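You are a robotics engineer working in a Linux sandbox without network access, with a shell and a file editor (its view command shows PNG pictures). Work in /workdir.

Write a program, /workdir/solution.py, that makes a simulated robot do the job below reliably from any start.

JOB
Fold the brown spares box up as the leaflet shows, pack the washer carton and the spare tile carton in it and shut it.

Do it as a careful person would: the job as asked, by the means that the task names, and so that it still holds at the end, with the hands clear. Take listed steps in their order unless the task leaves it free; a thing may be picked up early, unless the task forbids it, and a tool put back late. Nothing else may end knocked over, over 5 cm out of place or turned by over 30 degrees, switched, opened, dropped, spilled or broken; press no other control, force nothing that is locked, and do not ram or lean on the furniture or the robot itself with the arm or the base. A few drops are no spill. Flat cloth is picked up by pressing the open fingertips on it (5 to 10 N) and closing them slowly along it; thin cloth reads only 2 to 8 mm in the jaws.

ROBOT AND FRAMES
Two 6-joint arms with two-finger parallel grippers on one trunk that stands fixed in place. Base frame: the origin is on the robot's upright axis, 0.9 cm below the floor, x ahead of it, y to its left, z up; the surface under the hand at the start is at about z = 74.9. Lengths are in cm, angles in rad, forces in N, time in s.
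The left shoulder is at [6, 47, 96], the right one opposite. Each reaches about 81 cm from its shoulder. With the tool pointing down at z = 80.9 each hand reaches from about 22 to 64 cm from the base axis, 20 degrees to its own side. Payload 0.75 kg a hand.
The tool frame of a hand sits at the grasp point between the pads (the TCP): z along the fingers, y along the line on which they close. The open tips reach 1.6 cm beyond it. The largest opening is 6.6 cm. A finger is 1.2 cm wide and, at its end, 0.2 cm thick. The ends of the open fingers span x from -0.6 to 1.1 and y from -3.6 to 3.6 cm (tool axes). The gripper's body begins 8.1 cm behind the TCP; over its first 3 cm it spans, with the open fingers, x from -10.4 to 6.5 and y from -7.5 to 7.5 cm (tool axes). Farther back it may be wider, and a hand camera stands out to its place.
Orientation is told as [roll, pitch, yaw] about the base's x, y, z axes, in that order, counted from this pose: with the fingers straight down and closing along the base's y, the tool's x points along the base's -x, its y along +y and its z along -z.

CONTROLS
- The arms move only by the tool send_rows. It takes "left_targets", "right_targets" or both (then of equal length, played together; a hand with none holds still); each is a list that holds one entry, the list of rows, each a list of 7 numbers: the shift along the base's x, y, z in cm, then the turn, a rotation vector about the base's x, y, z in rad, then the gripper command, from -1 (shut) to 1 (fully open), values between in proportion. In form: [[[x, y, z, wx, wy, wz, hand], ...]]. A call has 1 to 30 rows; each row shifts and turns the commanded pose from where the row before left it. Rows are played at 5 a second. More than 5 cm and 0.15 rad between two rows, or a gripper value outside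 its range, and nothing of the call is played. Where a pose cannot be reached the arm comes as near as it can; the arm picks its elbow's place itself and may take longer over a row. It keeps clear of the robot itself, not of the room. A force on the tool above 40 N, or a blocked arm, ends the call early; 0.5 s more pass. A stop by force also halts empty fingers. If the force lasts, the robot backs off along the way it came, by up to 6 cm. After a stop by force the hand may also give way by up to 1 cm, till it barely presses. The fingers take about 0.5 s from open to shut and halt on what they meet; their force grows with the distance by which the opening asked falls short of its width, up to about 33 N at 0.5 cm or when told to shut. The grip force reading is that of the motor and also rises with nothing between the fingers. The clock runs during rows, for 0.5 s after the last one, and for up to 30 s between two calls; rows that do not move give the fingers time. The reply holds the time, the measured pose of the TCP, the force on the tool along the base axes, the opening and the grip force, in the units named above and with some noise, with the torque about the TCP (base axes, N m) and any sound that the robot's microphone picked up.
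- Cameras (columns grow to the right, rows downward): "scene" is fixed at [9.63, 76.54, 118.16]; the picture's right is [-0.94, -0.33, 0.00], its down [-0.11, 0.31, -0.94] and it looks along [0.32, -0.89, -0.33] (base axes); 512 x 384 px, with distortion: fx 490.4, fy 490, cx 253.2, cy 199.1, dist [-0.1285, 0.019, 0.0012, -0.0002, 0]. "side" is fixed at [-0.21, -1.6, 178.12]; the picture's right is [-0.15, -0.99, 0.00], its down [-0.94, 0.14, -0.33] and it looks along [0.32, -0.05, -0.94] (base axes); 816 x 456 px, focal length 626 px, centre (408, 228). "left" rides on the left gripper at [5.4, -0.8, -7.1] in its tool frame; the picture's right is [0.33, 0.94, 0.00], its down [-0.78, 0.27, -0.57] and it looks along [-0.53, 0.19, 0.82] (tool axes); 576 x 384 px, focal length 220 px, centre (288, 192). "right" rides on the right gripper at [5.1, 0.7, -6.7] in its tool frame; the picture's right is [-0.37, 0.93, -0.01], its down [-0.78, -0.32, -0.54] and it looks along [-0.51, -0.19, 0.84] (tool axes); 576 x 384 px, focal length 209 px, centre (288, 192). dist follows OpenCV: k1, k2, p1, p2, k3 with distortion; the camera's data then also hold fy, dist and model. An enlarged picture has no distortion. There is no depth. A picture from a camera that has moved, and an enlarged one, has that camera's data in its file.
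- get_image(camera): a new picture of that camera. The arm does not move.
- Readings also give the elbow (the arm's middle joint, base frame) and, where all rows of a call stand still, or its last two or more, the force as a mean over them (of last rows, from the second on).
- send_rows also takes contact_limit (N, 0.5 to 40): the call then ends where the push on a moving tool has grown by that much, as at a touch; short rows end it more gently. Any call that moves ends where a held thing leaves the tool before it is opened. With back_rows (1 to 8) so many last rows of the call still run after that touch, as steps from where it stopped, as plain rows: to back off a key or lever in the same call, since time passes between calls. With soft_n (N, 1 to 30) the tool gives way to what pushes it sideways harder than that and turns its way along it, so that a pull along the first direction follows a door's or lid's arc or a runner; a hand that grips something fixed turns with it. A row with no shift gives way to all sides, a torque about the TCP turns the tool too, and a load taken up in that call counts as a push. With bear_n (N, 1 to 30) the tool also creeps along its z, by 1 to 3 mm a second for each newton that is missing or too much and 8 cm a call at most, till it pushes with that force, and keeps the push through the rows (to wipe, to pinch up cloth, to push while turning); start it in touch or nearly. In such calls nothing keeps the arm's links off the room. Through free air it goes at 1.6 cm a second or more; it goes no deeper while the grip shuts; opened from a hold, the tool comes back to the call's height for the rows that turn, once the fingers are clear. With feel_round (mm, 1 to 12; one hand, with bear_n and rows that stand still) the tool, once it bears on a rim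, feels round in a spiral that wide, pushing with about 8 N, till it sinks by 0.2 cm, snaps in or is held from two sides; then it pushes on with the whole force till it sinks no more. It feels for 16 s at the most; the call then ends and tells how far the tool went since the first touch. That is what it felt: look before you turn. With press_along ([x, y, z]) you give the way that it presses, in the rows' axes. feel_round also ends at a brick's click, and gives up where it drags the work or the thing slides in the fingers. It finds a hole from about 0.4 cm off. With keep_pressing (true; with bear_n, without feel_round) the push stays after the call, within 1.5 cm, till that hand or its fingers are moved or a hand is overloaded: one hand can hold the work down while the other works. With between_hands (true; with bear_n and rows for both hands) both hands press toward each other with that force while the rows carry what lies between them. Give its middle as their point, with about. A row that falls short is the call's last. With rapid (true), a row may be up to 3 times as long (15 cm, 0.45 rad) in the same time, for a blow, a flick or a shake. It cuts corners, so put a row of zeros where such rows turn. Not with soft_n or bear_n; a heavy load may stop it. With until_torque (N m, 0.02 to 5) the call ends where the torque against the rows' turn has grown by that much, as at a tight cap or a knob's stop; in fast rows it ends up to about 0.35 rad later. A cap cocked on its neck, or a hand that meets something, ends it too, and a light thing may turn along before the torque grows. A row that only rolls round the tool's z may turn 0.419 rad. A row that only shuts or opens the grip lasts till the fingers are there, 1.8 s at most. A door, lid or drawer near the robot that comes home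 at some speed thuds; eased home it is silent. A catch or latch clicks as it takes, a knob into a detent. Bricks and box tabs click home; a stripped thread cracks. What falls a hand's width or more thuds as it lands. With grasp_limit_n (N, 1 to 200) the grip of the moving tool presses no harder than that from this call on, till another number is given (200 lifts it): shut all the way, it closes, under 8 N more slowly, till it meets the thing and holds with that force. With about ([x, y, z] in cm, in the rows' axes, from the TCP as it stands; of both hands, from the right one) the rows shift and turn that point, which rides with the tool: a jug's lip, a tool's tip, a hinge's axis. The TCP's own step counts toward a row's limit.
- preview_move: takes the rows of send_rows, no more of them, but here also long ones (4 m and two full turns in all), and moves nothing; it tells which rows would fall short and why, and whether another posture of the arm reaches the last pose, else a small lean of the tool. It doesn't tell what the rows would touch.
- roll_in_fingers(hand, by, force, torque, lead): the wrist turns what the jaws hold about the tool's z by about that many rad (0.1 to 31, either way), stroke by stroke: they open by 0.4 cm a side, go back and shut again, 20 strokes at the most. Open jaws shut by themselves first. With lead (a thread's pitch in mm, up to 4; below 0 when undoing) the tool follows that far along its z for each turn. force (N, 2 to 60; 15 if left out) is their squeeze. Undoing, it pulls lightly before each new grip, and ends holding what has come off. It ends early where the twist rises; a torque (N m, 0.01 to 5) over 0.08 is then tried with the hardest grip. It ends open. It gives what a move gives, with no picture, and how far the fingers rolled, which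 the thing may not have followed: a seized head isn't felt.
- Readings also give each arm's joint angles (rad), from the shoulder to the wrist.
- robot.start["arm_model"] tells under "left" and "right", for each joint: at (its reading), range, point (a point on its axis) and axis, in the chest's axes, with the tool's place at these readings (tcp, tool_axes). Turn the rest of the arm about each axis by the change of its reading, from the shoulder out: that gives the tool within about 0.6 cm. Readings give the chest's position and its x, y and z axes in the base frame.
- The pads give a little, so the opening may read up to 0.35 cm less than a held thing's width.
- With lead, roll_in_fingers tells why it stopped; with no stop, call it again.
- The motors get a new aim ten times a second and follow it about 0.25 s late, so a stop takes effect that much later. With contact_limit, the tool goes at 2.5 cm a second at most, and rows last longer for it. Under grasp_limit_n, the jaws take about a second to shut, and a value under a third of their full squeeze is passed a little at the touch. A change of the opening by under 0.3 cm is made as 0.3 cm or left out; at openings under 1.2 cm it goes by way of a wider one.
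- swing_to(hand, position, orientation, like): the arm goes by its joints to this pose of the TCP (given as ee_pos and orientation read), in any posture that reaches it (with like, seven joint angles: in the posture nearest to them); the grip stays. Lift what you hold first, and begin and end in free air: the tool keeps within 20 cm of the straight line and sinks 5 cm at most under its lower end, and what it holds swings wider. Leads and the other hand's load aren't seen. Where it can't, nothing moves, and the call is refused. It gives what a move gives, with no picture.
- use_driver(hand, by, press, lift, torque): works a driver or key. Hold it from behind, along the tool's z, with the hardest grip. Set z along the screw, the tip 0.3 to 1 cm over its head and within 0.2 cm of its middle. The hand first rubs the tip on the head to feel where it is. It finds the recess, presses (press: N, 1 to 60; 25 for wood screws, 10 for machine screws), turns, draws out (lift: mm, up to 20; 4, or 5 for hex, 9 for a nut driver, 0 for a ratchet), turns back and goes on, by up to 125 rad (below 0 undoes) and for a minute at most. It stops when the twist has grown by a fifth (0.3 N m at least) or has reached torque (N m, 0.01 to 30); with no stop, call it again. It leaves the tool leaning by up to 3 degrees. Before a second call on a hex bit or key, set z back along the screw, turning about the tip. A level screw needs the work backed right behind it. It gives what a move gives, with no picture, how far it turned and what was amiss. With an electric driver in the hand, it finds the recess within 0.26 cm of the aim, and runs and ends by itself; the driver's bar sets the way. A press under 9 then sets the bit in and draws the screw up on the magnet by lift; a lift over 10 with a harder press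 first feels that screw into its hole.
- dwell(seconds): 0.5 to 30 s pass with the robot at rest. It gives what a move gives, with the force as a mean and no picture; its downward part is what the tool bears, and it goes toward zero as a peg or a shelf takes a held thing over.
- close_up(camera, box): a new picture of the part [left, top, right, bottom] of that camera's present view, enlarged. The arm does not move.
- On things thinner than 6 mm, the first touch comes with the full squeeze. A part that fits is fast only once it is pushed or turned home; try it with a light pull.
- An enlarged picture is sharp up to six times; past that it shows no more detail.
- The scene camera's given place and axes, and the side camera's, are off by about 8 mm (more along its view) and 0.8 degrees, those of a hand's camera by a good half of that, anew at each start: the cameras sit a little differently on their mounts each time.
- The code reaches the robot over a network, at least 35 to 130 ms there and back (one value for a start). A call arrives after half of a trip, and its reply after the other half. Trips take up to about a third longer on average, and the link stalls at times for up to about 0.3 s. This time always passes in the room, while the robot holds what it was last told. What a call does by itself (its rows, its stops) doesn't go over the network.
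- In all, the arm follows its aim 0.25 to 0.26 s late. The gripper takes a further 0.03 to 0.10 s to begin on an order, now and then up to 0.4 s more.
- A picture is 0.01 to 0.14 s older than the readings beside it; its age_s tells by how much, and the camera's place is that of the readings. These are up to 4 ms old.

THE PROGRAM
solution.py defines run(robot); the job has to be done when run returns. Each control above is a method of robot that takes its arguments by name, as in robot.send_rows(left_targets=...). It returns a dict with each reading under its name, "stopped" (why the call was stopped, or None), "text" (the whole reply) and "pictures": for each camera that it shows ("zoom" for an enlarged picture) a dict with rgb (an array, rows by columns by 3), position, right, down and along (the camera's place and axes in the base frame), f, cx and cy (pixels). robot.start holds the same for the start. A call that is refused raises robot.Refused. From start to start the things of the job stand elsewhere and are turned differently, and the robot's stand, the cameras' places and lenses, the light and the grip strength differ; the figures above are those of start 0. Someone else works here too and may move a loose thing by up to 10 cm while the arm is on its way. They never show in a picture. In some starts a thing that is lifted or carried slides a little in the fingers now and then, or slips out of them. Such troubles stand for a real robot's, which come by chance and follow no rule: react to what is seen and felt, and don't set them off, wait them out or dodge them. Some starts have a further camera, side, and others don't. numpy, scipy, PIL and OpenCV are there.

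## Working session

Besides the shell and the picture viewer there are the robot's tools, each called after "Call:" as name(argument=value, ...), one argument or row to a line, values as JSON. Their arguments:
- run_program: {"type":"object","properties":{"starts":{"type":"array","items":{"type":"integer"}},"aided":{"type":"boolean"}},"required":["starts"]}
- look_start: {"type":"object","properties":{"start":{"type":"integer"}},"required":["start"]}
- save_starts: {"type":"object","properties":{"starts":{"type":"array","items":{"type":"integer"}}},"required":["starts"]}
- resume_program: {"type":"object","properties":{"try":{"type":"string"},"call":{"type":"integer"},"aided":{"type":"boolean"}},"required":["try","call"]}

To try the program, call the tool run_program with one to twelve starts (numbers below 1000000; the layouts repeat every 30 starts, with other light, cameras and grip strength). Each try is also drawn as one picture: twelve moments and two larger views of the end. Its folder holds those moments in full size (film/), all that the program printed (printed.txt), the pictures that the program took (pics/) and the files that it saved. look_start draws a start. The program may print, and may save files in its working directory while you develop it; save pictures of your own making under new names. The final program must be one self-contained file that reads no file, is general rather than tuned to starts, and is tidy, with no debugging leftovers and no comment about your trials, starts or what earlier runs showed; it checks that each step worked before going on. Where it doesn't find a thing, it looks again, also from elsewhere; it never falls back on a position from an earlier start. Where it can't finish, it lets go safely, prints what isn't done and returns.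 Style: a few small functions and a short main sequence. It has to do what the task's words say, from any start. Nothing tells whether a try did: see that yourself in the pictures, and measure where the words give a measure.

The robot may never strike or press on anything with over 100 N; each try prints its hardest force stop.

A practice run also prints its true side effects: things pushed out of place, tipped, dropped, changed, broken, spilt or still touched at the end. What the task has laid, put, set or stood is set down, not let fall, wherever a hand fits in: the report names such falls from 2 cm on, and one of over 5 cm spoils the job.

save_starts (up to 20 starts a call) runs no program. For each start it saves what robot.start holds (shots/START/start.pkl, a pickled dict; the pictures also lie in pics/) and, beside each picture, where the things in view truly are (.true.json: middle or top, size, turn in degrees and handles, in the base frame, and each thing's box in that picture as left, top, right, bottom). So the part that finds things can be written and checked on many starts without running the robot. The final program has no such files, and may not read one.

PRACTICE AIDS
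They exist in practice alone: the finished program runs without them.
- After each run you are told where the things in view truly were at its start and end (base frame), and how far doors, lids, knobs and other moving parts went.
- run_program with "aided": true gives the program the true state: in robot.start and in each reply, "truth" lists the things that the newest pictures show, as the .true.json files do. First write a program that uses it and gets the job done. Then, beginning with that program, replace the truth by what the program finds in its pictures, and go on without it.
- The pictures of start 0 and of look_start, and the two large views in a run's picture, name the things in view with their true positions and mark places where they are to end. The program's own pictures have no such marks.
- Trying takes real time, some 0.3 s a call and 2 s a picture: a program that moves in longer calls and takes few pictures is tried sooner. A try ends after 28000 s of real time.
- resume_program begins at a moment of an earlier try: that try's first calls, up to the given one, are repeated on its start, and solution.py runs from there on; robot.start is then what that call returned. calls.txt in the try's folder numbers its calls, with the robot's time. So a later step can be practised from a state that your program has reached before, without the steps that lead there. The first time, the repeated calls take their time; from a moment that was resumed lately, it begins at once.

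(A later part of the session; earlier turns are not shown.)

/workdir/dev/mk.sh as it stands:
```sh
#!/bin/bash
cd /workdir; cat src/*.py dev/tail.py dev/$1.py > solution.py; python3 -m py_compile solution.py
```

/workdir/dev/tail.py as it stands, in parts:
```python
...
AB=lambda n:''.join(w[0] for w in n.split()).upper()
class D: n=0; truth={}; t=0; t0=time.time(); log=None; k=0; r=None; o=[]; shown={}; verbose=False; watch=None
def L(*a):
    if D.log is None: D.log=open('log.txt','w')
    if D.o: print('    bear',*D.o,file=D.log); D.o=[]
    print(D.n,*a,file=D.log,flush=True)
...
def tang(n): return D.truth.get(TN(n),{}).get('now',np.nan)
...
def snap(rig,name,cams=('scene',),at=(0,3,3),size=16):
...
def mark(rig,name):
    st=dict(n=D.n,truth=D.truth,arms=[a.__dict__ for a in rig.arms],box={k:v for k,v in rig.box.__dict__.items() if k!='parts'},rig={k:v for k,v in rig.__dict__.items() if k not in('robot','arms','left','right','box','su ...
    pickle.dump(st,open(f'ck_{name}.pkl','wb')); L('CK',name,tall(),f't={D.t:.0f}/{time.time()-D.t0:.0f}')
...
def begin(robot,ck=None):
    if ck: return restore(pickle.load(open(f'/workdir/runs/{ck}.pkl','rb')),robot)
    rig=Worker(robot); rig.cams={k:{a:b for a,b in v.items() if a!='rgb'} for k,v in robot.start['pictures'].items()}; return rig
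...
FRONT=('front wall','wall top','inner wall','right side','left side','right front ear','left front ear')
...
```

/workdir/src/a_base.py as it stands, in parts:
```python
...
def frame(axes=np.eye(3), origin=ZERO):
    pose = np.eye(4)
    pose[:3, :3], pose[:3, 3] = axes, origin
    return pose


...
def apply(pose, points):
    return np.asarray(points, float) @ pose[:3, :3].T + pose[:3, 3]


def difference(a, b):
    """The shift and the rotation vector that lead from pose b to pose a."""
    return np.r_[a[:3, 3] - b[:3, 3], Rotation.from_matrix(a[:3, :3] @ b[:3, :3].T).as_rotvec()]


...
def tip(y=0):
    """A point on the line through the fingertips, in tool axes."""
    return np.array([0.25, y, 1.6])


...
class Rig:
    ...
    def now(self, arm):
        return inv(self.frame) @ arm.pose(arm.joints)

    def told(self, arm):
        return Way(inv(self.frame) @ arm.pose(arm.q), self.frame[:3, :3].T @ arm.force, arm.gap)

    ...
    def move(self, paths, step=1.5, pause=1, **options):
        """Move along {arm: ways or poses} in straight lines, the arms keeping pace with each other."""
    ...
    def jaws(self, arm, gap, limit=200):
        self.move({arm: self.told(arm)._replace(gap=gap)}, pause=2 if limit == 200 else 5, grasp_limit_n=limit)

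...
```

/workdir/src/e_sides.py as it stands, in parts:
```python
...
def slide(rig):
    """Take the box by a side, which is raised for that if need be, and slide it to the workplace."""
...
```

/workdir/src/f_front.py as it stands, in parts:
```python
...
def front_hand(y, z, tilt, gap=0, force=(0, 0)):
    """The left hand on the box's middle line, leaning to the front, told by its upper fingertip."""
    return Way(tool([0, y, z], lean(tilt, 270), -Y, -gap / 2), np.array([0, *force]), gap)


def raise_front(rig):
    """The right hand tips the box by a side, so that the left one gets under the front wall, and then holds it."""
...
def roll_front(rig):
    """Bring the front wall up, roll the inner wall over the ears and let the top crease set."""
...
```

```bash
cd /workdir && cat dev/tail.py; cat dev/l.sh; cat dev/g31.py; cat dev/g1.py
```

```text
# ---- development aids
import sys,pickle,time,functools,traceback
from PIL import Image
np.set_printoptions(precision=2,suppress=True,linewidth=200)
TN=lambda n:'brown spares box '+{'flap':'lid flap','left wing':'left lid wing','right wing':'right lid wing'}.get(n,n)
AB=lambda n:''.join(w[0] for w in n.split()).upper()
class D: n=0; truth={}; t=0; t0=time.time(); log=None; k=0; r=None; o=[]; shown={}; verbose=False; watch=None
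def L(*a):
    if D.log is None: D.log=open('log.txt','w')
    if D.o: print('    bear',*D.o,file=D.log); D.o=[]
    print(D.n,*a,file=D.log,flush=True)
_call=Rig.call
def call(s,c,**k):
    r=_call(s,c,**k); D.n+=1; D.t=r.get('time',D.t)
    if 'time' in r: D.r=r
    D.last=r
    if r.get('truth'): D.truth={t['name']:t for t in r['truth']}
    for key in r:
        if 'reach' in key or key=='heard' or key=='stopped' and r[key]: L('  !!',key,str(r[key])[:110])
    return r
Rig.call=call
def tang(n): return D.truth.get(TN(n),{}).get('now',np.nan)
def tall(): return ' '.join(f'{AB(n)}={tang(n):.0f}' for n in PANELS if abs(tang(n))>.5)
def draw(box,v):
    a=v.rgb.astype(np.uint8).copy(); seen=inv(v.camera())@box.pose
    for c in box.shape():
        p=apply(seen,c)
        if p[:,2].min()>1: cv2.polylines(a,[np.int32(v.pixels(p)*16)],True,(0,255,255),1,cv2.LINE_AA,4)
    return a
def snap(rig,name,cams=('scene',),at=(0,3,3),size=16):
    ims=[]
    for cam in cams:
        if cam in('left','right'): im=rig.call('get_image',camera=cam)['pictures'][cam]['rgb']
        else:
            c=rig.cams[cam]; d=apply(rig.box.pose,at)-c['position']; z=d@c['along']; u=c['cx']+c['f']*(d@c['right'])/z; v=c['cy']+c['f']*(d@c['down'])/z; w=size*c['f']/z
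            im=rig.call('close_up',camera=cam,box=[u-w,v-w*.75,u+w,v+w*.75])['pictures']['zoom']['rgb']
            if cam=='side': im=im[:,104:712]
        ims.append(cv2.resize(im,(512,384),interpolation=cv2.INTER_AREA))
    Image.fromarray(np.hstack(ims)).save(f'snap_{D.n:04d}_{name}.png')
_fit=Box.fit
def fit(s,views,reach):
    f=_fit(s,views,reach); D.fit=f
    if not sound(f): L('  unsound',views[0].arm.name,len(views),f.good,f.bad,round(f.strain))
    return f
Box.fit=fit
_study=Box.study
def look(b,views,*a,**k):
    P=b.pose; v=_study(b,views,*a,**k); arm=views[0].arm; f=D.fit; d=difference(inv(P)@b.pose,np.eye(4))
    L(f'  look {arm.name[0]} ({b.pose[0,3]:.1f},{b.pose[1,3]:.1f},{heading(b.pose[:,0]):.0f}) moved {d[0]:.1f},{d[1]:.1f},{np.degrees(d[5]):.0f} fit {f.good}/{f.bad}/{f.strain:.0f}',' '.join(f'{AB(n)}={a:.0f}/{tang(n):.0f}' for n,a in b.folds.items() if abs(a-D.shown.get(n,(0,0))[0])>2.5 or abs(tang(n)-D.shown.get(n,(0,0))[1])>2.5 if not D.shown.update({n:(a,tang(n))})))
    return v
Box.study=look
def traced(f):
    @functools.wraps(f)
    def g(*a,**k):
        L(f.__name__,*[x.name if isinstance(x,Arm) else round(x,1) if isinstance(x,float) else x for x in a if isinstance(x,(str,int,float,Arm))],f't={D.t:.0f}/{time.time()-D.t0:.0f}')
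        D.watch=([x for x in a if isinstance(x,str) and x in PANELS]+[None])[0]
        return f(*a,**k)
    return g
for _n in 'pick set_aside prise pinch_fold route fold_ear raise_front roll_front squeeze_front lock_front raise_back start_wing fold_flap stow lift_lid lower_lid tuck_flap press_lid'.split():
    if _n in globals(): globals()[_n]=traced(globals()[_n])
_jaws=Rig.jaws
def jaws(s,arm,gap,limit=200):
    _jaws(s,arm,gap,limit)
    if limit<200 or gap==0: L('  jaws',arm.name[0],gap,limit,'->',arm.opening,D.r[arm.name+'_gripper_force'],s.frame[:3,:3].T@D.r[arm.name+'_ft_force'],apply(s.now(arm),tip())-apply(s.told(arm).pose,tip()),f'WT={tang("wall top"):.0f}'*(0.6<arm.opening))
Rig.jaws=jaws
_bear=Rig.bear
def bear(s,arm,ways,force,step=1.5,**k):
    for w in ways:
        _bear(s,arm,[w],force,step,**k); e=apply(s.now(arm),tip())-apply(s.told(arm).pose,tip())
        if D.verbose: D.o.append(f'{-arm.force[2]:.0f}/{arm.felt[2]:.0f}/{e[0]:.1f}/{arm.opening:.1f}/{D.r[arm.name+"_gripper_force"]:.0f}'+(f'/{tang(D.watch):.0f}' if D.watch else ''))
Rig.bear=bear
def mark(rig,name):
    st=dict(n=D.n,truth=D.truth,arms=[a.__dict__ for a in rig.arms],box={k:v for k,v in rig.box.__dict__.items() if k!='parts'},rig={k:v for k,v in rig.__dict__.items() if k not in('robot','arms','left','right','box','surveys','move')})
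    pickle.dump(st,open(f'ck_{name}.pkl','wb')); L('CK',name,tall(),f't={D.t:.0f}/{time.time()-D.t0:.0f}')
def restore(st,robot=None):
    rig=Worker.__new__(Worker); rig.__dict__.update(st['rig']); rig.robot=robot; rig.arms=rig.left,rig.right=Arm.__new__(Arm),Arm.__new__(Arm)
    for a,d in zip(rig.arms,st['arms']): a.__dict__.update(d)
    rig.box=Box(rig.arms); rig.box.__dict__.update(st['box']); rig.surveys={a:[] for a in rig.arms}; D.n=st['n']; D.truth=st['truth']; return rig
def begin(robot,ck=None):
    if ck: return restore(pickle.load(open(f'/workdir/runs/{ck}.pkl','rb')),robot)
    rig=Worker(robot); rig.cams={k:{a:b for a,b in v.items() if a!='rgb'} for k,v in robot.start['pictures'].items()}; return rig
_view=Worker.view
def view(s,arm):
    v=_view(s,arm)
    st=dict(n=D.n,truth=D.truth,arms=[a.__dict__ for a in s.arms],box={k:x for k,x in s.box.__dict__.items() if k!='parts'},rig={'frame':s.frame},hand=arm.name,f=v.focus,png=cv2.imencode('.png',D.last['pictures'][arm.name]['rgb'])[1])
    with open('views.pkl','ab') as f: pickle.dump(st,f)
    return v
Worker.view=view
def run(robot):
    try: go(robot)
    except Exception as e: L(' < '.join(f'{x.name}:{x.lineno}' for x in traceback.extract_tb(e.__traceback__)[::-1]),repr(e)[:200]); print('FAILED')
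    L('END',tall(),f't={D.t:.0f}/{time.time()-D.t0:.0f}')
def stepwise(rig,names=('back wall','lid','flap','left wing','right wing')):
    mv=rig.move
    def move(paths,step=1.5,pause=1,**k):
        paths={a:p if isinstance(p,list) else [p] for a,p in paths.items()}; n=max(map(len,paths.values()))
        for i in range(n):
            mv({a:p[min(i,len(p)-1)] for a,p in paths.items()},step,pause*(i==n-1),**k); t=D.truth.get('brown spares box',{})
            L('   ',np.array(t.get('centre',[0,0])[:2]),t.get('yaw'),*[f'{AB(x)}={tang(x):.0f}' for x in names],*[f'{a.name[0]}{apply(rig.now(a),tip()).round(1)}{(apply(rig.now(a),tip())-apply(rig.told(a).pose,tip())).round(1)}{(rig.frame[:3,:3].T@a.felt).round()}' for a in paths])
    rig.move=move
_release=Worker.release
def release(s):
    e=sys.exc_info()[1]; L('TROUBLE',' < '.join(x.name for x in traceback.extract_tb(e.__traceback__)[::-1] if len(x.name)>1),str(e)[:90],tall()); _release(s)
Worker.release=release
def steps(rig,first=0,last=8):
    for _,step in STEPS[first:last]:
        t=carry_out(rig,step); mark(rig,step.__name__)
        if t: return L('GAVE UP',t)
FRONT=('front wall','wall top','inner wall','right side','left side','right front ear','left front ear')
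def movewise(rig,names=FRONT):
    mv=rig.move
    def move(paths,*a,**k):
        try: mv(paths,*a,**k)
        finally:
            t=D.truth.get('brown spares box',{})
            L('   ',np.array(t.get('centre',[0,0])[:3]),t.get('yaw'),*[f'{AB(x)}={tang(x):.0f}' for x in names],*[f'{a.name[0]}{apply(rig.now(a),tip()).round(1)}{(apply(rig.now(a),tip())-apply(rig.told(a).pose,tip())).round(1)}{(rig.frame[:3,:3].T@a.felt).round()} {a.opening}' for a in paths])
    rig.move=move
#!/bin/bash
cd /workdir; d=$(ls -d runs/${1}* | tail -1); echo $d; cut -c1-${3:-900} $d/log.txt | tail -${2:-60}
def go(robot):
    rig=begin(robot,open('/workdir/dev/ck').read().strip()+'/ck_fold_ears'); left=rig.left
    global squeeze_front
    sq=squeeze_front
    def squeeze_front(rig):
        mv=rig.move; movewise(rig,FRONT[:3]); sq(rig); rig.move=mv
    fold_front(rig)
def go(robot): steps(begin(robot))
```

```bash
cd /workdir && for s in 148 147 141 144; do echo == $s; sed -n '/raise_front/,$p' runs/099_start$s/log.txt | head -26 | cut -c1-200; done
```

```text
== 148
456 raise_front t=1249/1062
463   jaws r 0 18 -> 0.2 21.3 [1.12 1.28 1.5 ] [-0.15 -0.03  0.04] 
466 roll_front t=1291/1095
470 squeeze_front t=1313/1134
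473   jaws l 0 200 -> 0.86 15.8 [-0.02  5.5   0.4 ] [ 0.36  0.09 -0.19] WT=71
475   jaws l 0 4 -> 0.85 16.1 [-0.82  5.11 13.6 ] [ 0.34  0.08 -0.21] WT=71
494   look l (34.8,0.6,-179) moved 0.1,0.1,0 fit 263/0/2 FW=91/90 WT=82/70 IW=97/106 RS=90/90 LS=90/89 RFE=90/90 LFE=90/90
494 lock_front t=1379/1202
509   look l (34.7,1.4,-178) moved 0.1,-0.8,1 fit 265/0/1 
509 lock_front t=1422/1237
524   look l (34.5,2.0,-177) moved 0.3,-0.7,1 fit 246/3/1 
524 lock_front t=1462/1266
539   look l (34.3,2.6,-176) moved 0.1,-0.6,1 fit 241/2/1 
539 TROUBLE tries < fold_front < carry_out the tabs do not click home FW=89 WT=71 IW=104 RS=88 LS=88 RFE=90 LFE=90 RBE=85 LBE=82
554   look r (34.4,2.6,-176) moved -0.0,0.0,-0 fit 239/10/3 
557 lock_front t=1565/1339
572   look l (34.1,3.2,-176) moved 0.3,-0.6,1 fit 248/3/1 IW=97/102
572 lock_front t=1606/1371
587   look l (33.8,4.0,-175) moved 0.2,-0.8,0 fit 241/3/2 WT=82/73 IW=97/99
587 lock_front t=1646/1401
601   look l (33.6,4.6,-175) moved 0.2,-0.7,1 fit 246/2/1 IW=97/96
601 TROUBLE tries < fold_front < carry_out the tabs do not click home FW=89 WT=75 IW=96 RS=88 LS=88 RFE=90 LFE=90 RBE=85 LBE=82
615   look r (33.5,4.6,-175) moved 0.1,0.1,0 fit 231/15/1 
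618 lock_front t=1746/1469
633   unsound left 3 152 83 1
633   look l (33.5,4.6,-175) moved -0.0,-0.0,0 fit 152/83/1 FW=90/53 WT=82/55 IW=97/60 RS=89/85 LS=89/86 RFE=90/85 LFE=90/84
== 147
453 raise_front t=1261/1064
460   jaws r 0 18 -> 0.21 16.7 [2.2  1.09 4.1 ] [ 0.04 -0.09 -0.1 ] 
463 roll_front t=1304/1098
467 squeeze_front t=1325/1131
470   jaws l 0 200 -> 0.84 20.4 [-2.78  4.71 -0.4 ] [ 0.35  0.35 -0.19] WT=70
472   jaws l 0 4 -> 0.84 19.7 [-1.49  3.8  12.2 ] [ 0.35  0.35 -0.22] WT=70
491   look l (33.2,0.9,-178) moved 1.0,-0.1,1 fit 225/53/3 FW=52/51 WT=52/46 IW=50/62 RS=72/78 LS=80/83 RBE=80/78
491 route t=1391/1205
498   jaws r 0 15 -> 0.21 14.7 [-0.7 -3.3  1.8] [-0.29 -0.22 -0.35] 
510   look r (35.4,1.5,180) moved 0.1,-0.5,-0 fit 223/23/2 RS=78/77
510 raise_front t=1455/1254
517   jaws r 0 18 -> 0.21 17.2 [0.49 0.8  1.7 ] [ 0.1  -0.08  0.13] 
520 roll_front t=1491/1286
524 squeeze_front t=1512/1314
527   jaws l 0 200 -> 2.71 25.2 [-2.96  9.28 -2.1 ] [ 0.29  0.64 -0.11] WT=37
530   jaws l 0 200 -> 2.94 24.1 [-4.98 10.77 -3.3 ] [ 0.2   0.66 -0.16] WT=34
533   jaws l 0 200 -> 3.4 27.2 [-2.97  9.48 -2.6 ] [ 0.25  0.72 -0.04] WT=6
536   jaws l 0 200 -> 3.55 24.0 [-2.04  5.49 -0.9 ] [ 0.16  0.19 -0.19] WT=10
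536 TROUBLE tries < squeeze_front < fold_front < carry_out the inner wall does not come round FW=74 WT=10 IW=86 RS=91 LS=83 RFE=89 LFE=86 RBE=78 LBE=82 RW=1
556   unsound right 3 193 114 6
556   look r (34.9,1.5,-179) moved 0.4,-0.0,1 fit 232/18/1 WT=42/25 IW=48/65
556 raise_front t=1592/1412
562   jaws r 0 18 -> 0.21 17.4 [2.63 2.27 2.9 ] [0.11 0.09 0.14] 
565 roll_front t=1626/1440
569 squeeze_front t=1647/1471
572   jaws l 0 200 -> 2.79 26.9 [-3.77 11.74 -4.1 ] [ 0.35  0.78 -0.13] WT=26
== 141
455 raise_front t=1241/1062
463   jaws r 0 18 -> 0.22 17.3 [1.07 2.06 2.5 ] [-0.21 -0.03  0.22] 
466 roll_front t=1284/1097
470 squeeze_front t=1305/1132
473   jaws l 0 200 -> 0.83 24.3 [-1.14  4.74 -1.  ] [-0.09  0.27 -0.04] WT=70
475   jaws l 0 4 -> 0.83 24.7 [-1.69  6.26 13.3 ] [-0.1   0.26 -0.06] WT=71
493   unsound left 3 217 93 5
493   look l (34.8,0.8,-177) moved 0.1,0.3,1 fit 354/10/2 FW=90/90 WT=82/79 IW=97/100 RS=90/90 LS=90/89 RFE=90/90 LFE=90/90
493 lock_front t=1369/1201
497   !! heard click, click
509   look l (34.8,1.3,-175) moved -0.0,-0.5,2 fit 345/4/1 WT=82/81
509 CK fold_front FW=89 WT=81 IW=98 RS=90 LS=89 RFE=90 LFE=90 RBE=85 LBE=84 t=1413/1234
509 raise_back t=1413/1234
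513   jaws l 0 200 -> 0.83 33.1 [0.74 0.44 1.9 ] [-0.05 -0.05 -0.04] WT=82
518   jaws r 0 200 -> 0.18 32.4 [1.7 1.7 2.3] [-0.1   0.07  0.01] 
520 start_wing right wing t=1449/1285
523   jaws r 0 200 -> 0.18 32.6 [-2.6 -1.2  0.7] [-0.07  0.08  0.35] 
526 start_wing left wing t=1464/1310
529   jaws r 0 200 -> 0.18 32.8 [5.3 1.2 0.6] [0.01 0.01 0.22] 
532 fold_flap t=1480/1339
535   jaws r 0 200 -> 0.22 33.0 [-3.8 -3.4  0.3] [ 0.02 -0.03  0.1 ] 
551   look r (34.9,3.5,179) moved 0.6,0.5,-1 fit 335/1/2 IW=97/96 BW=7/10 L=0/-5 F=56/57 RW=38/37 LW=39/37
551 pinch_fold right right wing 3.6 164 36 t=1530/1400
593   look r (34.8,3.6,179) moved 0.0,-0.1,0 fit 346/1/1 RW=94/92
593 pinch_fold right left wing 3.6 164 36 t=1596/1470
636   look r (34.7,3.5,179) moved 0.2,0.1,-0 fit 364/2/3 LW=93/92
== 144
514 raise_front t=1354/1129
521   jaws r 0 18 -> 0.21 17.6 [ 0.45  1.69 -0.  ] [-0.05 -0.23 -0.3 ] 
524 roll_front t=1396/1160
528 squeeze_front t=1418/1196
531   jaws l 0 200 -> 0.83 26.4 [-0.24  5.11  0.2 ] [0.04 0.39 0.47] WT=70
533   !! heard click, click
533   jaws l 0 4 -> 0.94 2.8 [-1.42  5.95  7.7 ] [ 0.31  0.26 -0.21] WT=81
553   unsound left 3 204 127 4
553   look l (34.8,0.4,-178) moved 0.0,0.1,0 fit 324/0/2 FW=90/89 WT=82/81 IW=97/98 RS=90/90 LS=89/89 RFE=90/90 LFE=90/90
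553 lock_front t=1484/1266
571   look l (34.8,1.0,-177) moved -0.0,-0.6,1 fit 300/1/1 
571 CK fold_front FW=89 WT=81 IW=98 RS=90 LS=89 RFE=90 LFE=90 RBE=85 LBE=82 t=1530/1301
571 raise_back t=1530/1301
576   jaws l 0 200 -> 0.83 33.1 [ 1.35 -2.48  3.1 ] [-0.04 -0.28  0.3 ] WT=82
581   jaws r 0 200 -> 0.18 33.3 [3.4 1.2 2.3] [ 0.07 -0.22 -0.25] 
583 start_wing right wing t=1568/1350
586   jaws r 0 200 -> 0.18 33.4 [-2.8 -0.5  0.1] [ 0.11 -0.18 -0.07] 
589 start_wing left wing t=1583/1377
592   jaws r 0 200 -> 0.18 32.7 [ 2.  -0.1  0.4] [ 0.1  -0.05 -0.02] 
595 fold_flap t=1599/1403
598   jaws r 0 200 -> 0.18 33.0 [-3.7 -3.8  0.2] [ 0.02 -0.03 -0.37] 
614   look r (35.3,4.0,-179) moved 0.2,0.0,1 fit 324/0/1 WT=82/84 IW=97/96 BW=5/6 F=57/57 RW=39/37 LW=38/37
614 pinch_fold right right wing 3.6 164 36 t=1649/1458
655   look r (35.3,4.0,-179) moved 0.0,-0.0,0 fit 320/1/0 RW=95/93
655 pinch_fold right left wing 3.6 164 36 t=1714/1524
698   look r (35.3,4.0,-179) moved 0.0,0.0,-0 fit 335/0/2 LW=92/90
```

```bash
cd /workdir && sed -n 60,313p src/a_base.py
```

```text
    """The shift and the rotation vector that lead from pose b to pose a."""
    return np.r_[a[:3, 3] - b[:3, 3], Rotation.from_matrix(a[:3, :3] @ b[:3, :3].T).as_rotvec()]


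def nudged(pose, six):
    return frame(twist(six)[:3, :3] @ pose[:3, :3], pose[:3, 3] + six[:3])


def unit(vector):
    return vector / (norm(vector, axis=-1, keepdims=True) + 1e-12)


def polar(angle):
    return np.exp(1j * np.radians(angle))


def heading(vector):
    return np.degrees(np.arctan2(vector[1], vector[0]))


def wrap(angle):
    return (angle + 180) % 360 - 180


# ---------------------------------------------------------------- arms

OPEN = 6.6
JOINTS = [0, 1, 3, 4, 5, 6]
FRICTION = np.array([4.5, 11, 8, 2, 1.5, 5]) * 1e-3    # rad by which a moving joint trails
STIFFNESS = np.array([67, 290, 190, 65, 110, 15])      # N m / rad against a push on the tool
BEARING = np.array([69, 424, 363, 125, 59, 17])        # N m / rad against the arm's own weight
HAND_HULL = [(0, 0, 2), (-11, 0, -10), (7, 0, -8), (0, 8, -8), (0, -8, -8), (0, 0, -23)]

Way = namedtuple("Way", "pose force gap", defaults=(ZERO, None))


def tip(y=0):
    """A point on the line through the fingertips, in tool axes."""
    return np.array([0.25, y, 1.6])


def lean(angle, toward):
    """The fingers' direction when the wrist leans by angle toward a heading."""
    return (turn(Z, toward) @ turn(Y, angle))[:3, :3] @ -Z


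def tool(at, along, jaws, y=0):
    """The tool pose that puts tip(y) at a point, with given finger and closing directions."""
    side = unit(np.cross(jaws, along))
    axes = np.c_[side, np.cross(unit(along), side), unit(along)]
    return frame(axes, at - axes @ tip(y))


def blend(a, b, share):
    axes = cv2.Rodrigues(share * difference(b, a)[3:])[0] @ a[:3, :3]
    return frame(axes, (1 - share) * apply(a, tip()) + share * apply(b, tip()) - axes @ tip())


def camera_pose(picture):
    axes = np.array([picture["right"], picture["down"], picture["along"]]).T
    return frame(Rotation.from_matrix(axes).as_matrix(), picture["position"])


class Arm:
    """One soft arm: its kinematics, its calibration and what it was last told."""

    def __init__(self, name, start):
        model, chest = start["arm_model"][name], np.array(start["chest position"])
        self.name = name
        self.at, self.range, points, axes = (np.array(model[key])[JOINTS] for key in ("at", "range", "point", "axis"))
        self.points, self.axes = points + chest, unit(axes)
        self.tool = frame(Rotation.from_matrix(np.transpose(model["tool_axes"])).as_matrix(), model["tcp"] + chest)
        self.base, self.offset = np.eye(4), np.zeros(6)
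        self.take(start)
        self.mount = inv(self.read) @ camera_pose(start["pictures"][name])
        self.gap, self.bench_colour = self.opening, None
        self.rest()

    def take(self, reply):
        """Note the readings of a reply."""
        axes = Rotation.from_euler("xyz", reply[self.name + "_orientation"]).as_matrix() @ np.diag([-1, 1, -1])
        self.read = frame(axes, reply[self.name + "_ee_pos"])
        self.joints = self.inverse(self.read, np.array(reply[self.name + "_joint angles"])[JOINTS], margin=-0.1)[0]
        self.opening, self.felt = reply[self.name + "_opening"], reply[self.name + "_ft_force"]

    def rest(self):
        """Start afresh from the readings, as the robot does after a stop."""
        self.q, self.aim, self.force = self.joints, self.read, ZERO
        self.lag = self.bend = np.zeros(6)

    def chain(self, q):
        """The tool pose, the Jacobian and a point on each joint's axis."""
        pose, points, axes = np.eye(4), np.zeros((6, 3)), np.zeros((6, 3))
        for i, angle in enumerate(np.degrees(q - self.at)):
            points[i], axes[i] = apply(pose, self.points[i]), pose[:3, :3] @ self.axes[i]
            pose = pose @ turn(self.axes[i], angle, self.points[i])
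        pose = pose @ self.tool
        return pose, np.c_[np.cross(axes, pose[:3, 3] - points), axes].T, points

    def inverse(self, pose, q, margin=0.03):
        """The joint angles near q for a pose, and whether they reach it."""
        weight = np.array([1, 1, 1, 20, 20, 20])
        for _ in range(40):
            got, jacobian, _ = self.chain(q)
            error, jacobian = difference(pose, got) * weight, jacobian * weight[:, None]
            if abs(error).max() < 0.002:
                break
            step = np.linalg.solve(jacobian.T @ jacobian + 0.3 * np.eye(6), jacobian.T @ error)
            q = np.clip(q + step / max(1, abs(step).max() / 0.4), *(self.range + [margin, -margin]).T)
        return q, abs(error).max() < 0.1

    def pose(self, q):
        """Where the tool truly is when the joints read q."""
        return self.base @ self.chain(q + self.offset)[0]

    def solve(self, pose, q):
        q, reached = self.inverse(inv(self.base) @ pose, q + self.offset)
        return q - self.offset, reached

    def posture(self, pose):
        """Joint angles for a true pose, with the elbow up and the wrist bent down, or None."""
        shoulder, elbow, wrist = self.points[[1, 2, 4]]
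        if norm(apply(pose @ inv(self.tool), wrist) - shoulder) > norm(elbow - shoulder) + norm(wrist - elbow):
            return None
        for forearm, roll in product((0, 1.5, -1.5), (0, 2, -2)):
            q, reached = self.solve(pose, np.array([0, 0.4, 1.8, forearm, 0.8, roll]))
            if reached and q[2] > 0.2 and q[4] > 0:
                return q
        return None

    def row(self, q, force, gap):
        """The row that brings the joints to q in spite of sag, friction and the force to be exerted."""
        pose, jacobian, points = self.chain(q)
        weight = sum(mass * np.cross(jacobian[3:].T, at - points)[:, 2] * (np.arange(6) < borne_by)
                     for at, borne_by, mass in ((points[2], 2, 0.82), (points[4], 3, 0.8), (pose[:3, 3], 6, 0.38)))
        bend = jacobian[:3].T @ force / 100 / STIFFNESS
        self.lag = np.clip(self.lag + 4 * (q - self.q) + bend - self.bend, -FRICTION, FRICTION)
        step = difference(shift(z=0.23) @ self.chain(q + 0.098 * weight / BEARING + self.lag + bend)[0], self.aim)
        step /= max(1, norm(step[:3]) / 4.9, norm(step[3:]) / 0.149)
        self.q, self.aim, self.force, self.bend, self.gap = q, nudged(self.aim, step), force, bend, gap
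        return [*step.tolist(), float(np.clip(2 * gap / OPEN - 1, -1, 1))]


class Rig:
    """Both arms. Poses and forces are given in self.frame."""

    def __init__(self, robot):
        self.robot = robot
        self.arms = self.left, self.right = Arm("left", robot.start), Arm("right", robot.start)
        self.frame = np.eye(4)
        self.heard = ""

    def call(self, control, **arguments):
        reply = getattr(self.robot, control)(**arguments)
        self.heard += reply.get("heard") or ""
        if "left_ee_pos" in reply:
            for arm in self.arms:
                arm.take(reply)
        return reply

    def wait(self, seconds):
        self.call("dwell", seconds=seconds)

    def now(self, arm):
        return inv(self.frame) @ arm.pose(arm.joints)

    def told(self, arm):
        return Way(inv(self.frame) @ arm.pose(arm.q), self.frame[:3, :3].T @ arm.force, arm.gap)

    def play(self, tracks, **options):
        """Play {arm: [(joints, force, gap), ...]}, one entry a row."""
        done, count = 0, len(next(iter(tracks.values())))
        while done < count:
            rows = {arm.name + "_targets": [[arm.row(*entry) for entry in track[done:done + 30]]]
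                    for arm, track in tracks.items()}
            stop = self.call("send_rows", **rows, **options)["stopped"]
            if not stop:
                done += 30
            elif "held thing" in stop:
                done += int(stop.split("row ")[1].split()[0]) - 1
                for arm in self.arms:
                    arm.aim = shift(z=0.5) @ arm.read
            else:
                for arm in self.arms:
                    arm.rest()
                raise Failed(stop)

    def move(self, paths, step=1.5, pause=1, **options):
        """Move along {arm: ways or poses} in straight lines, the arms keeping pace with each other."""
        paths = {arm: path if isinstance(path, list) else [path] for arm, path in paths.items()}
        last = {arm: self.told(arm) for arm in paths}
        tracks = {arm: [(arm.q,)] for arm in paths}
        for leg in range(max(map(len, paths.values()))):
            legs, rows = {}, 1
            for arm, path in paths.items():
                a, b = last[arm], path[min(leg, len(path) - 1)]
                b = b if isinstance(b, Way) else Way(b)
                last[arm] = b = b._replace(gap=a.gap if b.gap is None else b.gap)
                legs[arm], change = (a, b), difference(b.pose, a.pose)
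                rows = max(rows, 1 + int(max(norm(change[:3]) / step, norm(change[3:]) / 0.09, norm(b.force - a.force) / 5)))
            for (arm, (a, b)), share in product(legs.items(), np.arange(1, rows + 1) / rows):
                q = arm.solve(self.frame @ blend(a.pose, b.pose, share), tracks[arm][-1][0])[0]
                force = self.frame[:3, :3] @ (a.force + share * (b.force - a.force))
                tracks[arm].append((q, force, a.gap + share * (b.gap - a.gap)))
        self.play({arm: track[1:] + track[-1:] * pause for arm, track in tracks.items()}, **options)

    def bear(self, arm, ways, force, step=1.5, **options):
        """Go along ways while the fingers bear down with about that force, as it is felt."""
        for way in ways:
            down = np.clip(0.5 * (force - arm.felt[2]) - arm.force[2], 0, 1.5 * force)
            self.move({arm: way._replace(force=-down * Z)}, step, pause=0, **options)

    def jaws(self, arm, gap, limit=200):
        self.move({arm: self.told(arm)._replace(gap=gap)}, pause=2 if limit == 200 else 5, grasp_limit_n=limit)

    def grasp(self, arm, name, limit=200):
        self.jaws(arm, 0, limit)
        if not 0.08 < arm.opening < 1.3:
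            raise Failed(f"the {name} is not in the hand")

    def swing(self, arm, pose, gap=None):
        """Go through free air: the fingertips in a straight line, the wrist by its joints."""
        goal = arm.posture(self.frame @ pose)
        if goal is None:
            raise Failed(f"out of the {arm.name} hand's reach")
        a, b = (apply(arm.chain(q)[0], tip()) for q in (arm.q, goal))
        rows = 2 + int(max(abs(goal - arm.q) @ [1.5, 1.5, 1.5, 1, 1, 1] / 0.12, norm(b - a) / 3))
        track = []
        for share in np.r_[np.arange(1, rows), rows - 0.3, rows, rows] / rows:
            q = arm.q + share * (goal - arm.q)
            for _ in range(4):
                got, jacobian, _ = arm.chain(q)
                slope, error = jacobian[:3, :3], a + share * (b - a) - apply(got, tip())
                q[:3] += np.linalg.solve(slope.T @ slope + 20 * np.eye(3), slope.T @ error)
            track.append((q, ZERO, arm.gap if gap is None else gap))
        self.play({arm: track}, **({} if gap is None else {"grasp_limit_n": 200}))
        error = difference(arm.read, arm.chain(goal)[0])
        if norm(error[:3]) > 0.4:
            error[3:] *= norm(error[3:]) > 0.025
            arm.aim = nudged(arm.aim, error)
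            self.catch_up(arm)

    def catch_up(self, arm):
        """Lead an arm that has fallen short on to the posture it was told."""
        goal, arm.q = arm.q, arm.joints
        rows = 2 + int(abs(goal - arm.q).sum() / 0.05)
        self.play({arm: [(q, ZERO, arm.gap) for q in np.linspace(arm.q, goal, rows)]})

    def let_go(self, arm, gap):
        """Take the strain out of the arm, open the jaws and draw the fingers back."""
        here = self.now(arm)
        self.move({arm: here})
        self.jaws(arm, gap)
        self.move({arm: shift(z=2) @ here @ shift(z=-5)})
```

```bash
cd /workdir && ls runs/097_start120 | head -20; ls -a . dev | head -80; for d in runs/097_start* runs/087_start*; do echo == $d; sed -n '/roll_front/,/CK fold_front/p' $d/log.txt | grep -E 'jaws l|heard|lock_front' | head -7 | cut -c1-120; done
```

```text
calls.txt
ck_clear_workplace.pkl
ck_fold_ears.pkl
ck_fold_front.pkl
ck_fold_lid.pkl
ck_fold_sides.pkl
ck_get_bearings.pkl
ck_pack.pkl
ck_shut.pkl
film
film.png
log.txt
pics
printed.txt
solution.py
views.pkl
.:
.
..
__pycache__
dev
pics
runs
shots
solution.py
src
start0
v

dev:
.
..
b.sh
bm1.pkl
bm1.py
bm2.py
bm3.py
bm4.pkl
bm4.py
bm5.pkl
bm5.py
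cal.pkl
calib.pkl
ck
e1.py
e10.py
e11.py
e12.py
e13.py
e14.py
e15.py
e16.py
e17.py
e18.py
e19.py
e19_tuck_ok.py
e2.py
e3.py
e4.py
e5.py
e6.py
e7.py
e8.py
e9.py
f1.py
flatfit.py
g1.py
g2.py
g3.py
g30.py
g31.py
g32.py
g4.py
g5.py
geo.py
kin.py
l.sh
lay.py
lay2.py
layouts.pkl
lib0.py
lib1.py
m.py
mk.sh
mkck.py
o40.py
off.py
off2.py
off3.py
plot.py
pr.sh
rig.py
s.sh
s1.py
show.py
sn.sh
== runs/097_start120
552   jaws l 0 200 -> 0.83 32.9 [0.92 1.28 0.6 ] [0.24 0.06 0.22] WT=74
554   jaws l 0 4 -> 0.9 6.1 [ 0.9  -0.12  6.9 ] [0.2  0.   0.12] WT=80
557 lock_front t=1516/1242
561   !! heard click, click
== runs/097_start121
455   jaws l 0 200 -> 1.61 21.5 [-2.13  3.74  3.6 ] [0.03 0.54 0.74] WT=81
== runs/097_start123
487   jaws l 0 200 -> 1.74 27.9 [-1.49  4.3   2.9 ] [-0.07  0.61  0.82] WT=88
509 lock_front t=1430/1184
512 TROUBLE play < catch_up < swing < lock_front < fold_front < carry_out stopped in row 4 (left hand): the arm was bloc
534 lock_front t=1506/1232
626 lock_front t=1807/1428
629 TROUBLE play < catch_up < swing < lock_front < fold_front < carry_out stopped in row 5 (left hand): the arm was bloc
== runs/097_start124
474   jaws l 0 200 -> 0.9 6.5 [-0.97  3.74 -1.1 ] [ 0.06 -0.04  0.17] WT=74
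476   !! heard click, click
476   jaws l 0 4 -> 0.94 3.1 [-2.5   5.49  4.8 ] [ 0.23 -0.07 -0.47] WT=81
479 lock_front t=1317/1089
== runs/097_start125
518   jaws l 0 200 -> 2.11 17.6 [-4.24  7.75  1.  ] [0.08 0.58 0.47] WT=96
556   jaws l 0 200 -> 2.19 20.6 [-4.33  7.86 -0.1 ] [ 0.18  0.37 -0.38] WT=40
593   jaws l 0 200 -> 0.85 16.5 [-0.07  0.9   0.2 ] [ 0.15  0.01 -0.01] WT=76
595   jaws l 0 4 -> 0.9 5.0 [-0.45  1.51  5.6 ] [ 0.15  0.02 -0.08] WT=77
598 lock_front t=1646/1442
602   !! heard click, click
== runs/097_start128
475   jaws l 0 200 -> 0.85 24.6 [-1.12  4.79  3.5 ] [-0.23  0.17  0.52] WT=73
477   jaws l 0 4 -> 0.85 24.1 [ 1.59  1.41 15.9 ] [-0.24  0.15  0.51] WT=74
480 lock_front t=1334/1090
483   !! heard click, click
== runs/097_start129
507   jaws l 0 200 -> 1.73 21.8 [-1.06  4.44  3.  ] [-0.03  0.53  0.45] WT=83
511   !! heard click, click
== runs/097_start130
508   !! heard click, click
508   jaws l 0 200 -> 0.84 24.6 [ 2.52 -1.77  1.1 ] [0.01 0.05 0.45] WT=81
510   jaws l 0 4 -> 0.92 4.5 [0.08 2.1  7.1 ] [0.   0.07 0.13] WT=81
513 lock_front t=1400/1175
== runs/097_start131
510   jaws l 0 200 -> 1.68 14.5 [-2.48  6.77  1.4 ] [0.18 0.52 0.25] WT=80
528 lock_front t=1458/1185
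597 lock_front t=1680/1325
666 lock_front t=1898/1463
== runs/097_start135
474   jaws l 0 200 -> 1.85 18.4 [-2.51  6.63  0.1 ] [0.07 0.7  0.39] WT=86
508   jaws l 0 200 -> 0.86 18.4 [-2.07  4.26  0.  ] [0.15 0.09 0.09] WT=71
510   !! heard click, click
510   jaws l 0 4 -> 0.92 4.3 [-2.49  5.06  6.4 ] [ 0.25  0.04 -0.28] WT=81
513 lock_front t=1447/1199
== runs/097_start136
538   jaws l 0 200 -> 0.84 25.8 [-1.06  2.32 -0.6 ] [-0.14  0.14  0.34] WT=80
540   !! heard click, click
540   jaws l 0 4 -> 0.9 5.3 [-1.74  3.83  7.1 ] [-0.11  0.12  0.26] WT=81
543 lock_front t=1444/1222
== runs/097_start138
483   !! heard click, click
483   jaws l 0 200 -> 0.86 18.0 [-1.91  4.14 -0.7 ] [0.03 0.06 0.12] WT=80
485   jaws l 0 4 -> 0.91 6.0 [0.01 0.7  5.7 ] [0.03 0.06 0.11] WT=80
488 lock_front t=1341/1109
== runs/087_start101
483   jaws l 0 10 -> 0.84 21.6 [-1.89  1.91  1.  ] [-0.35  0.09  0.46]
487 lock_front t=1302/1080
530   jaws l 0 10 -> 3.13 12.0 [-1.28 10.59 -9.6 ] [ 0.86  0.43 -1.16]
534 lock_front t=1441/1206
608   jaws l 0 10 -> 3.35 10.8 [-2.01  9.3  -6.8 ] [ 0.97  0.59 -1.  ]
612 lock_front t=1678/1427
651   jaws l 0 10 -> 3.38 10.8 [ -0.19   9.9  -10.1 ] [ 1.4   0.79 -1.01]
== runs/087_start102
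537   jaws l 0 10 -> 0.87 16.9 [-0.39  0.31 -0.9 ] [-0.38  0.28  0.46]
538   !! heard click, click
541 lock_front t=1454/1212
== runs/087_start103
475   jaws l 0 10 -> 0.86 20.5 [-1.43  2.74  0.5 ] [-0.06  0.29  0.33]
476   !! heard click, click
479 lock_front t=1319/1089
== runs/087_start104
504   jaws l 0 10 -> 0.88 12.3 [ 0.33  1.59 -0.4 ] [-0.3   0.14  0.24]
505   !! heard click, click
508 lock_front t=1395/1156
== runs/087_start107
476   jaws l 0 10 -> 0.87 13.8 [ 0.21  0.39 -0.3 ] [-0.15  0.14  0.33]
477   !! heard click, click
480 lock_front t=1308/1101
== runs/087_start108
479   jaws l 0 10 -> 0.83 19.3 [-1.35  2.03 -0.6 ] [-0.28  0.11  0.08]
483 lock_front t=1318/1121
526   jaws l 0 10 -> 2.91 10.4 [ -1.56   9.96 -10.1 ] [ 0.86  0.3  -0.9 ]
530 lock_front t=1459/1247
620   jaws l 0 10 -> 3.02 12.0 [-1.8  2.  -7.5] [ 0.08  0.07 -0.3 ]
624 lock_front t=1750/1505
627 TROUBLE play < catch_up < swing < lock_front < fold_front < carry_out stopped in row 5 (left hand): the arm was bloc
== runs/087_start111
496   jaws l 0 10 -> 0.9 8.2 [ 0.1  1.8 -1.2] [-0.29  0.29  0.36]
497   !! heard click, click
500 lock_front t=1416/1183
== runs/087_start113
465   jaws l 0 10 -> 0.88 8.7 [ 0.37  1.89 -0.3 ] [ 0.25  0.04 -0.09]
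466   !! heard click, click
469 lock_front t=1276/1060
== runs/087_start114
483   jaws l 0 10 -> 1.74 9.6 [-0.63  2.89 -5.1 ] [-0.17  0.26  0.13]
487 lock_front t=1358/1122
559   jaws l 0 10 -> 2.38 10.0 [  0.37   6.01 -10.9 ] [ 0.68  0.2  -1.16]
563 lock_front t=1590/1337
604   jaws l 0 10 -> 0.0 12.9 [-0.22  1.8  -1.6 ] [-0.02 -0.13 -0.28]
608 lock_front t=1724/1465
646   jaws l 0 10 -> 0.0 4.2 [-0.01  0.3  -1.9 ] [ 0.07 -0.08 -0.08]
== runs/087_start92
659   jaws l 0 10 -> 2.71 9.0 [ 0.05 -1.   -2.7 ] [-0.07  0.08  0.23]
663 lock_front t=1651/1427
759   jaws l 0 10 -> 0.87 10.1 [0.23 1.19 0.  ] [-0.16  0.19  0.21]
760   !! heard click, click
763 lock_front t=1962/1677
== runs/087_start96
521   !! heard click, click
521   jaws l 0 10 -> 0.9 11.0 [ 0.75 -1.14  1.3 ] [-0.39  0.25  0.36]
525 lock_front t=1369/1146
== runs/087_start97
496   jaws l 0 10 -> 0.86 21.2 [ 0.8 -0.7 -0.5] [-0.22  0.1   0.29]
497   !! heard click, click
500 lock_front t=1380/1129
```

```bash
cd /workdir && cat src/b_box.py
```

```text
# ---------------------------------------------------------------- the blank

CARD = 0.3
LOCKED = {"front wall": 89.4, "wall top": 82, "inner wall": 97, "left side": 89, "right side": 89,
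          "left front ear": 90, "right front ear": 90}


def mirrored(outline):
    return [(-x, y) for x, y in outline[::-1]]


class Panel:
    """A slab of card. Its outline runs anticlockwise from one end of its crease to the other."""

    def __init__(self, parent, outline):
        self.parent = parent
        self.corners = np.c_[outline, np.full(len(outline), CARD / 2)]
        self.hinge, self.axis = self.corners[0], unit(self.corners[0] - self.corners[-1])
        hull = ConvexHull(np.r_[self.corners - CARD / 2 * Z, self.corners + CARD / 2 * Z])
        self.faces = np.unique(hull.equations.round(4), axis=0)
        self.edges = np.array([(point + up * CARD / 2, unit(b - a), np.cross(unit(b - a), Z) + up)
                               for a, b in zip(self.corners, np.roll(self.corners, -1, 0))
                               for point in np.linspace(a, b, int(norm(b - a) / 0.4))[1:-1] for up in (Z, -Z)])


def cut_blank():
    middle = [("base", None, [(7.65, -6.65), (7.65, 6.65)]),
              ("front wall", "base", [(-7.65, -6.65), (-7.8, -7.2), (-7.8, -11.17)]),
              ("wall top", "front wall", [(-7.4, -11.17), (-7.4, -11.84)]),
              ("inner wall", "wall top", [(-7.4, -11.84), (-7.08, -16.12), (-5.95, -16.12), (-5.78, -16.42),
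                                          (-2.62, -16.42), (-2.45, -16.12)]),
              ("back wall", "base", [(7.65, 6.65), (7.65, 11.15)]),
              ("lid", "back wall", [(7.27, 11.15), (7.27, 23.5)]),
              ("flap", "lid", [(6.71, 23.5), (5.57, 27.2)])]
    paired = [("{} side", "base", [(7.65, -6.35), (12.15, -6.35), (12.15, 6.35), (7.65, 6.35)]),
              ("{} front ear", "{} side", [(7.97, -6.35), (7.97, -12.15), (10.95, -12.15), (11.95, -10.13), (11.95, -6.35)]),
              ("{} back ear", "{} side", [(11.95, 6.35), (11.95, 9.6), (10.94, 11.6), (7.97, 11.6), (7.97, 6.35)]),
              ("{} wing", "lid", [(7.25, 11.85), (7.95, 11.97), (8.75, 12.48), (9.85, 13.87), (10.9, 15.98),
                                  (10.9, 21.45), (7.25, 22.85)])]
    panels = {name: Panel(parent, half + mirrored(half)) for name, parent, half in middle}
    for name, parent, right in paired:
        for side, outline in (("right", right), ("left", mirrored(right))):
            panels[name.format(side)] = Panel(parent.format(side), outline)
    return panels


PANELS = cut_blank()


def folded(folds):
    """For each panel, the pose that takes it from the flat blank to its place."""
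    poses = {None: np.eye(4)}
    for name, panel in PANELS.items():
        poses[name] = poses[panel.parent] @ turn(panel.axis, folds.get(name, 0), panel.hinge)
    del poses[None]
    return poses


def hangs_on(name, crease):
    return name == crease or name is not None and hangs_on(PANELS[name].parent, crease)


def cast(eye, rays, poses):
    """For each ray, a number for the first face that it meets (0 for none) and how far off that is."""
    faces, depth = np.zeros(len(rays), int), np.full(len(rays), np.inf)
    for name, pose in poses.items():
        planes = PANELS[name].faces @ inv(pose)
        slope = planes[:, :3] @ rays.T + 1e-12
        along = -(planes @ [*eye, 1])[:, None] / slope
        entry, leave = np.where(slope < 0, along, 0), np.where(slope > 0, along, np.inf)
        hit = entry.max(0) < np.minimum(leave.min(0), depth)
        faces[hit], depth[hit] = 1 + 16 * list(PANELS).index(name) + entry[:, hit].argmax(0), entry[:, hit].max(0)
    return faces, depth
```

```bash
cd /workdir && sed -n '/^def roll_front/,/^def fold_front/p' runs/087_start101/solution.py | head -40; for s in 140 142 143 145 146 149; do echo == $s; sed -n '/roll_front/,/CK fold_front/p' runs/099_start$s/log.txt | grep -E 'jaws l|heard|lock_front' | head -7 | cut -c1-120; done; grep -h 'CK fold_ears' runs/099_start1{47,48,52,56}/log.txt
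```

```text
def roll_front(rig):
    """Roll the inner wall over the ears, squeeze it against the front wall and stroke it down."""
    left = rig.left
    rig.move({left: [front_hand(-2.9, 6, 30, 4.8, (2, -3)), front_hand(-2.6, 4.85, 22, 4.4, (2, -4))]}, 0.5)
    rig.move({left: [front_hand(-2.8, 3.1, 10, 3.8, (3, -3)), front_hand(-2.8, 1.5, 0, 3.8, (3, -2)),
                     front_hand(-2.8, 0.45, 0, 3.8, (3, -1))]}, 0.4)
    rig.move({left: [front_hand(-5.1, 0.45, 0, 1.6, (1, 0)), front_hand(-5.7, 0.45, 0, 1.05)]}, 0.3)
    rig.move({left: [front_hand(-5.55, 0.5, 0, 1.4), front_hand(-5.55, 2.2, 0, 1.4)]}, 0.3)
    rig.jaws(left, 0, 10)
    rig.move({left: front_hand(-6.25, 1, 0, 0, (0, -16))}, 0.2)
    rig.let_go(left, 4)


def lock_front(rig):
    """Press on the wall's top till the tabs click into their slots."""
    top = tool([0, -6.15, 4.85], lean(10, 270), -X)
    rig.swing(rig.left, shift(z=3) @ top, 3)
    rig.move({rig.left: shift(z=0.45) @ top})
    for force in (6, 12, 18, 26):
        rig.move({rig.left: Way(top, -force * Z)}, pause=3)
    rig.move({rig.left: shift(z=4) @ top})


def fold_front(rig):
== 140
504   !! heard click, click
505   jaws l 0 200 -> 0.81 31.4 [-1.1   4.53 -3.6 ] [0.03 0.37 0.16] WT=81
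507   jaws l 0 4 -> 0.89 5.7 [0.73 1.38 5.8 ] [ 0.18  0.23 -0.04] WT=81
527 lock_front t=1433/1253
== 142
487   !! heard click, click
488   jaws l 0 200 -> 0.82 33.2 [-1.61  3.54 -0.1 ] [-0.13  0.08  0.3 ] WT=82
490   jaws l 0 4 -> 0.9 5.9 [-0.69  0.32  7.8 ] [-0.16  0.08  0.29] WT=82
509 lock_front t=1429/1239
== 143
540   !! heard click, click
541   jaws l 0 200 -> 0.81 33.4 [0.11 1.5  0.2 ] [0.04 0.09 0.13] WT=81
543   jaws l 0 4 -> 0.9 6.0 [ 0.5 -0.6  8.3] [0.02 0.08 0.11] WT=81
563 lock_front t=1592/1361
== 145
534   !! heard click, click
536   jaws l 0 200 -> 0.84 23.5 [-0.06  1.6   0.1 ] [0.14 0.14 0.25] WT=82
538   jaws l 0 4 -> 0.91 5.1 [0.66 2.38 5.8 ] [0.19 0.1  0.04] WT=82
558 lock_front t=1532/1304
== 146
465   !! heard click, click
467   jaws l 0 200 -> 0.82 27.9 [-0.13  3.11  0.4 ] [0.02 0.26 0.06] WT=81
469   jaws l 0 4 -> 0.9 5.8 [-1.22  1.57  7.9 ] [ 0.12  0.09 -0.13] WT=81
489 lock_front t=1357/1187
== 149
470   !! heard click, click
472   jaws l 0 200 -> 0.84 22.3 [-3.19  5.07 -3.7 ] [-0.04  0.22  0.09] WT=81
474   jaws l 0 4 -> 0.91 4.6 [-0.93  3.52  7.2 ] [ 0.06  0.15 -0.04] WT=81
493 lock_front t=1388/1194
453 CK fold_ears RS=72 LS=77 RFE=85 LFE=83 RBE=87 LBE=83 t=1261/1064
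456 CK fold_ears RS=76 LS=78 RFE=86 LFE=83 RBE=86 LBE=83 t=1249/1062
558 CK fold_ears RS=74 LS=78 RFE=86 LFE=83 RBE=84 LBE=82 t=1444/1266
469 CK fold_ears RS=78 LS=78 RFE=86 LFE=83 RBE=86 LBE=84 t=1269/1085
```

```bash
cd /workdir && cat > dev/g33.py <<'E'
def st(rig,tag=''):
    a=rig.left; t=D.truth.get('brown spares box',{}); e=difference(rig.now(a),rig.told(a).pose)
    L('   ',tag,np.array(t.get('centre',[0,0,0])[:3]),*[f'{AB(x)}={tang(x):.1f}' for x in FRONT[:3]+FRONT[5:]],f'{apply(rig.now(a),tip()).round(2)}{(apply(rig.now(a),tip())-apply(rig.told(a).pose,tip())).round(2)}{np.degrees(e[3:]).round(1)}{(rig.frame[:3,:3].T@a.felt).round()} {a.opening} {D.r["left_gripper_force"]}')
def go(robot):
    rig=begin(robot,open('/workdir/dev/ck').read().strip()+'/ck_fold_ears'); left=rig.left
    slide(rig); raise_front(rig); roll_front(rig); mark(rig,'rolled')
    rig.move({left: [front_hand(-3.6, z, 0, 3.4, (0, -2)) for z in (1.1, 0.45)]}, 0.3); st(rig)
    for y,g in ((-4.4,2.5),(-5.2,1.6),(-5.5,1.3),(-5.8,1)):
        rig.move({left: front_hand(y, 0.45, 0, g)}, 0.3); st(rig)
    rig.jaws(left,0); st(rig,'full'); snap(rig,'sq',at=(0,-6,2),size=7)
    for g in (1.0,1.3):
        rig.jaws(left,g); st(rig,g)
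    for z in (0.8,1.2,1.6):
        rig.move({left: front_hand(-5.65, z, 0, 1.3)}, 0.3); st(rig)
    rig.jaws(left,0,6); st(rig,'light')
    for z in (1.2,0.8):
        rig.move({left: front_hand(-6.3, z, 0, 0,(0,-8))}, 0.3); st(rig)
E
echo 099_start148 > dev/ck; dev/mk.sh g33
```

```text
(no output)
```

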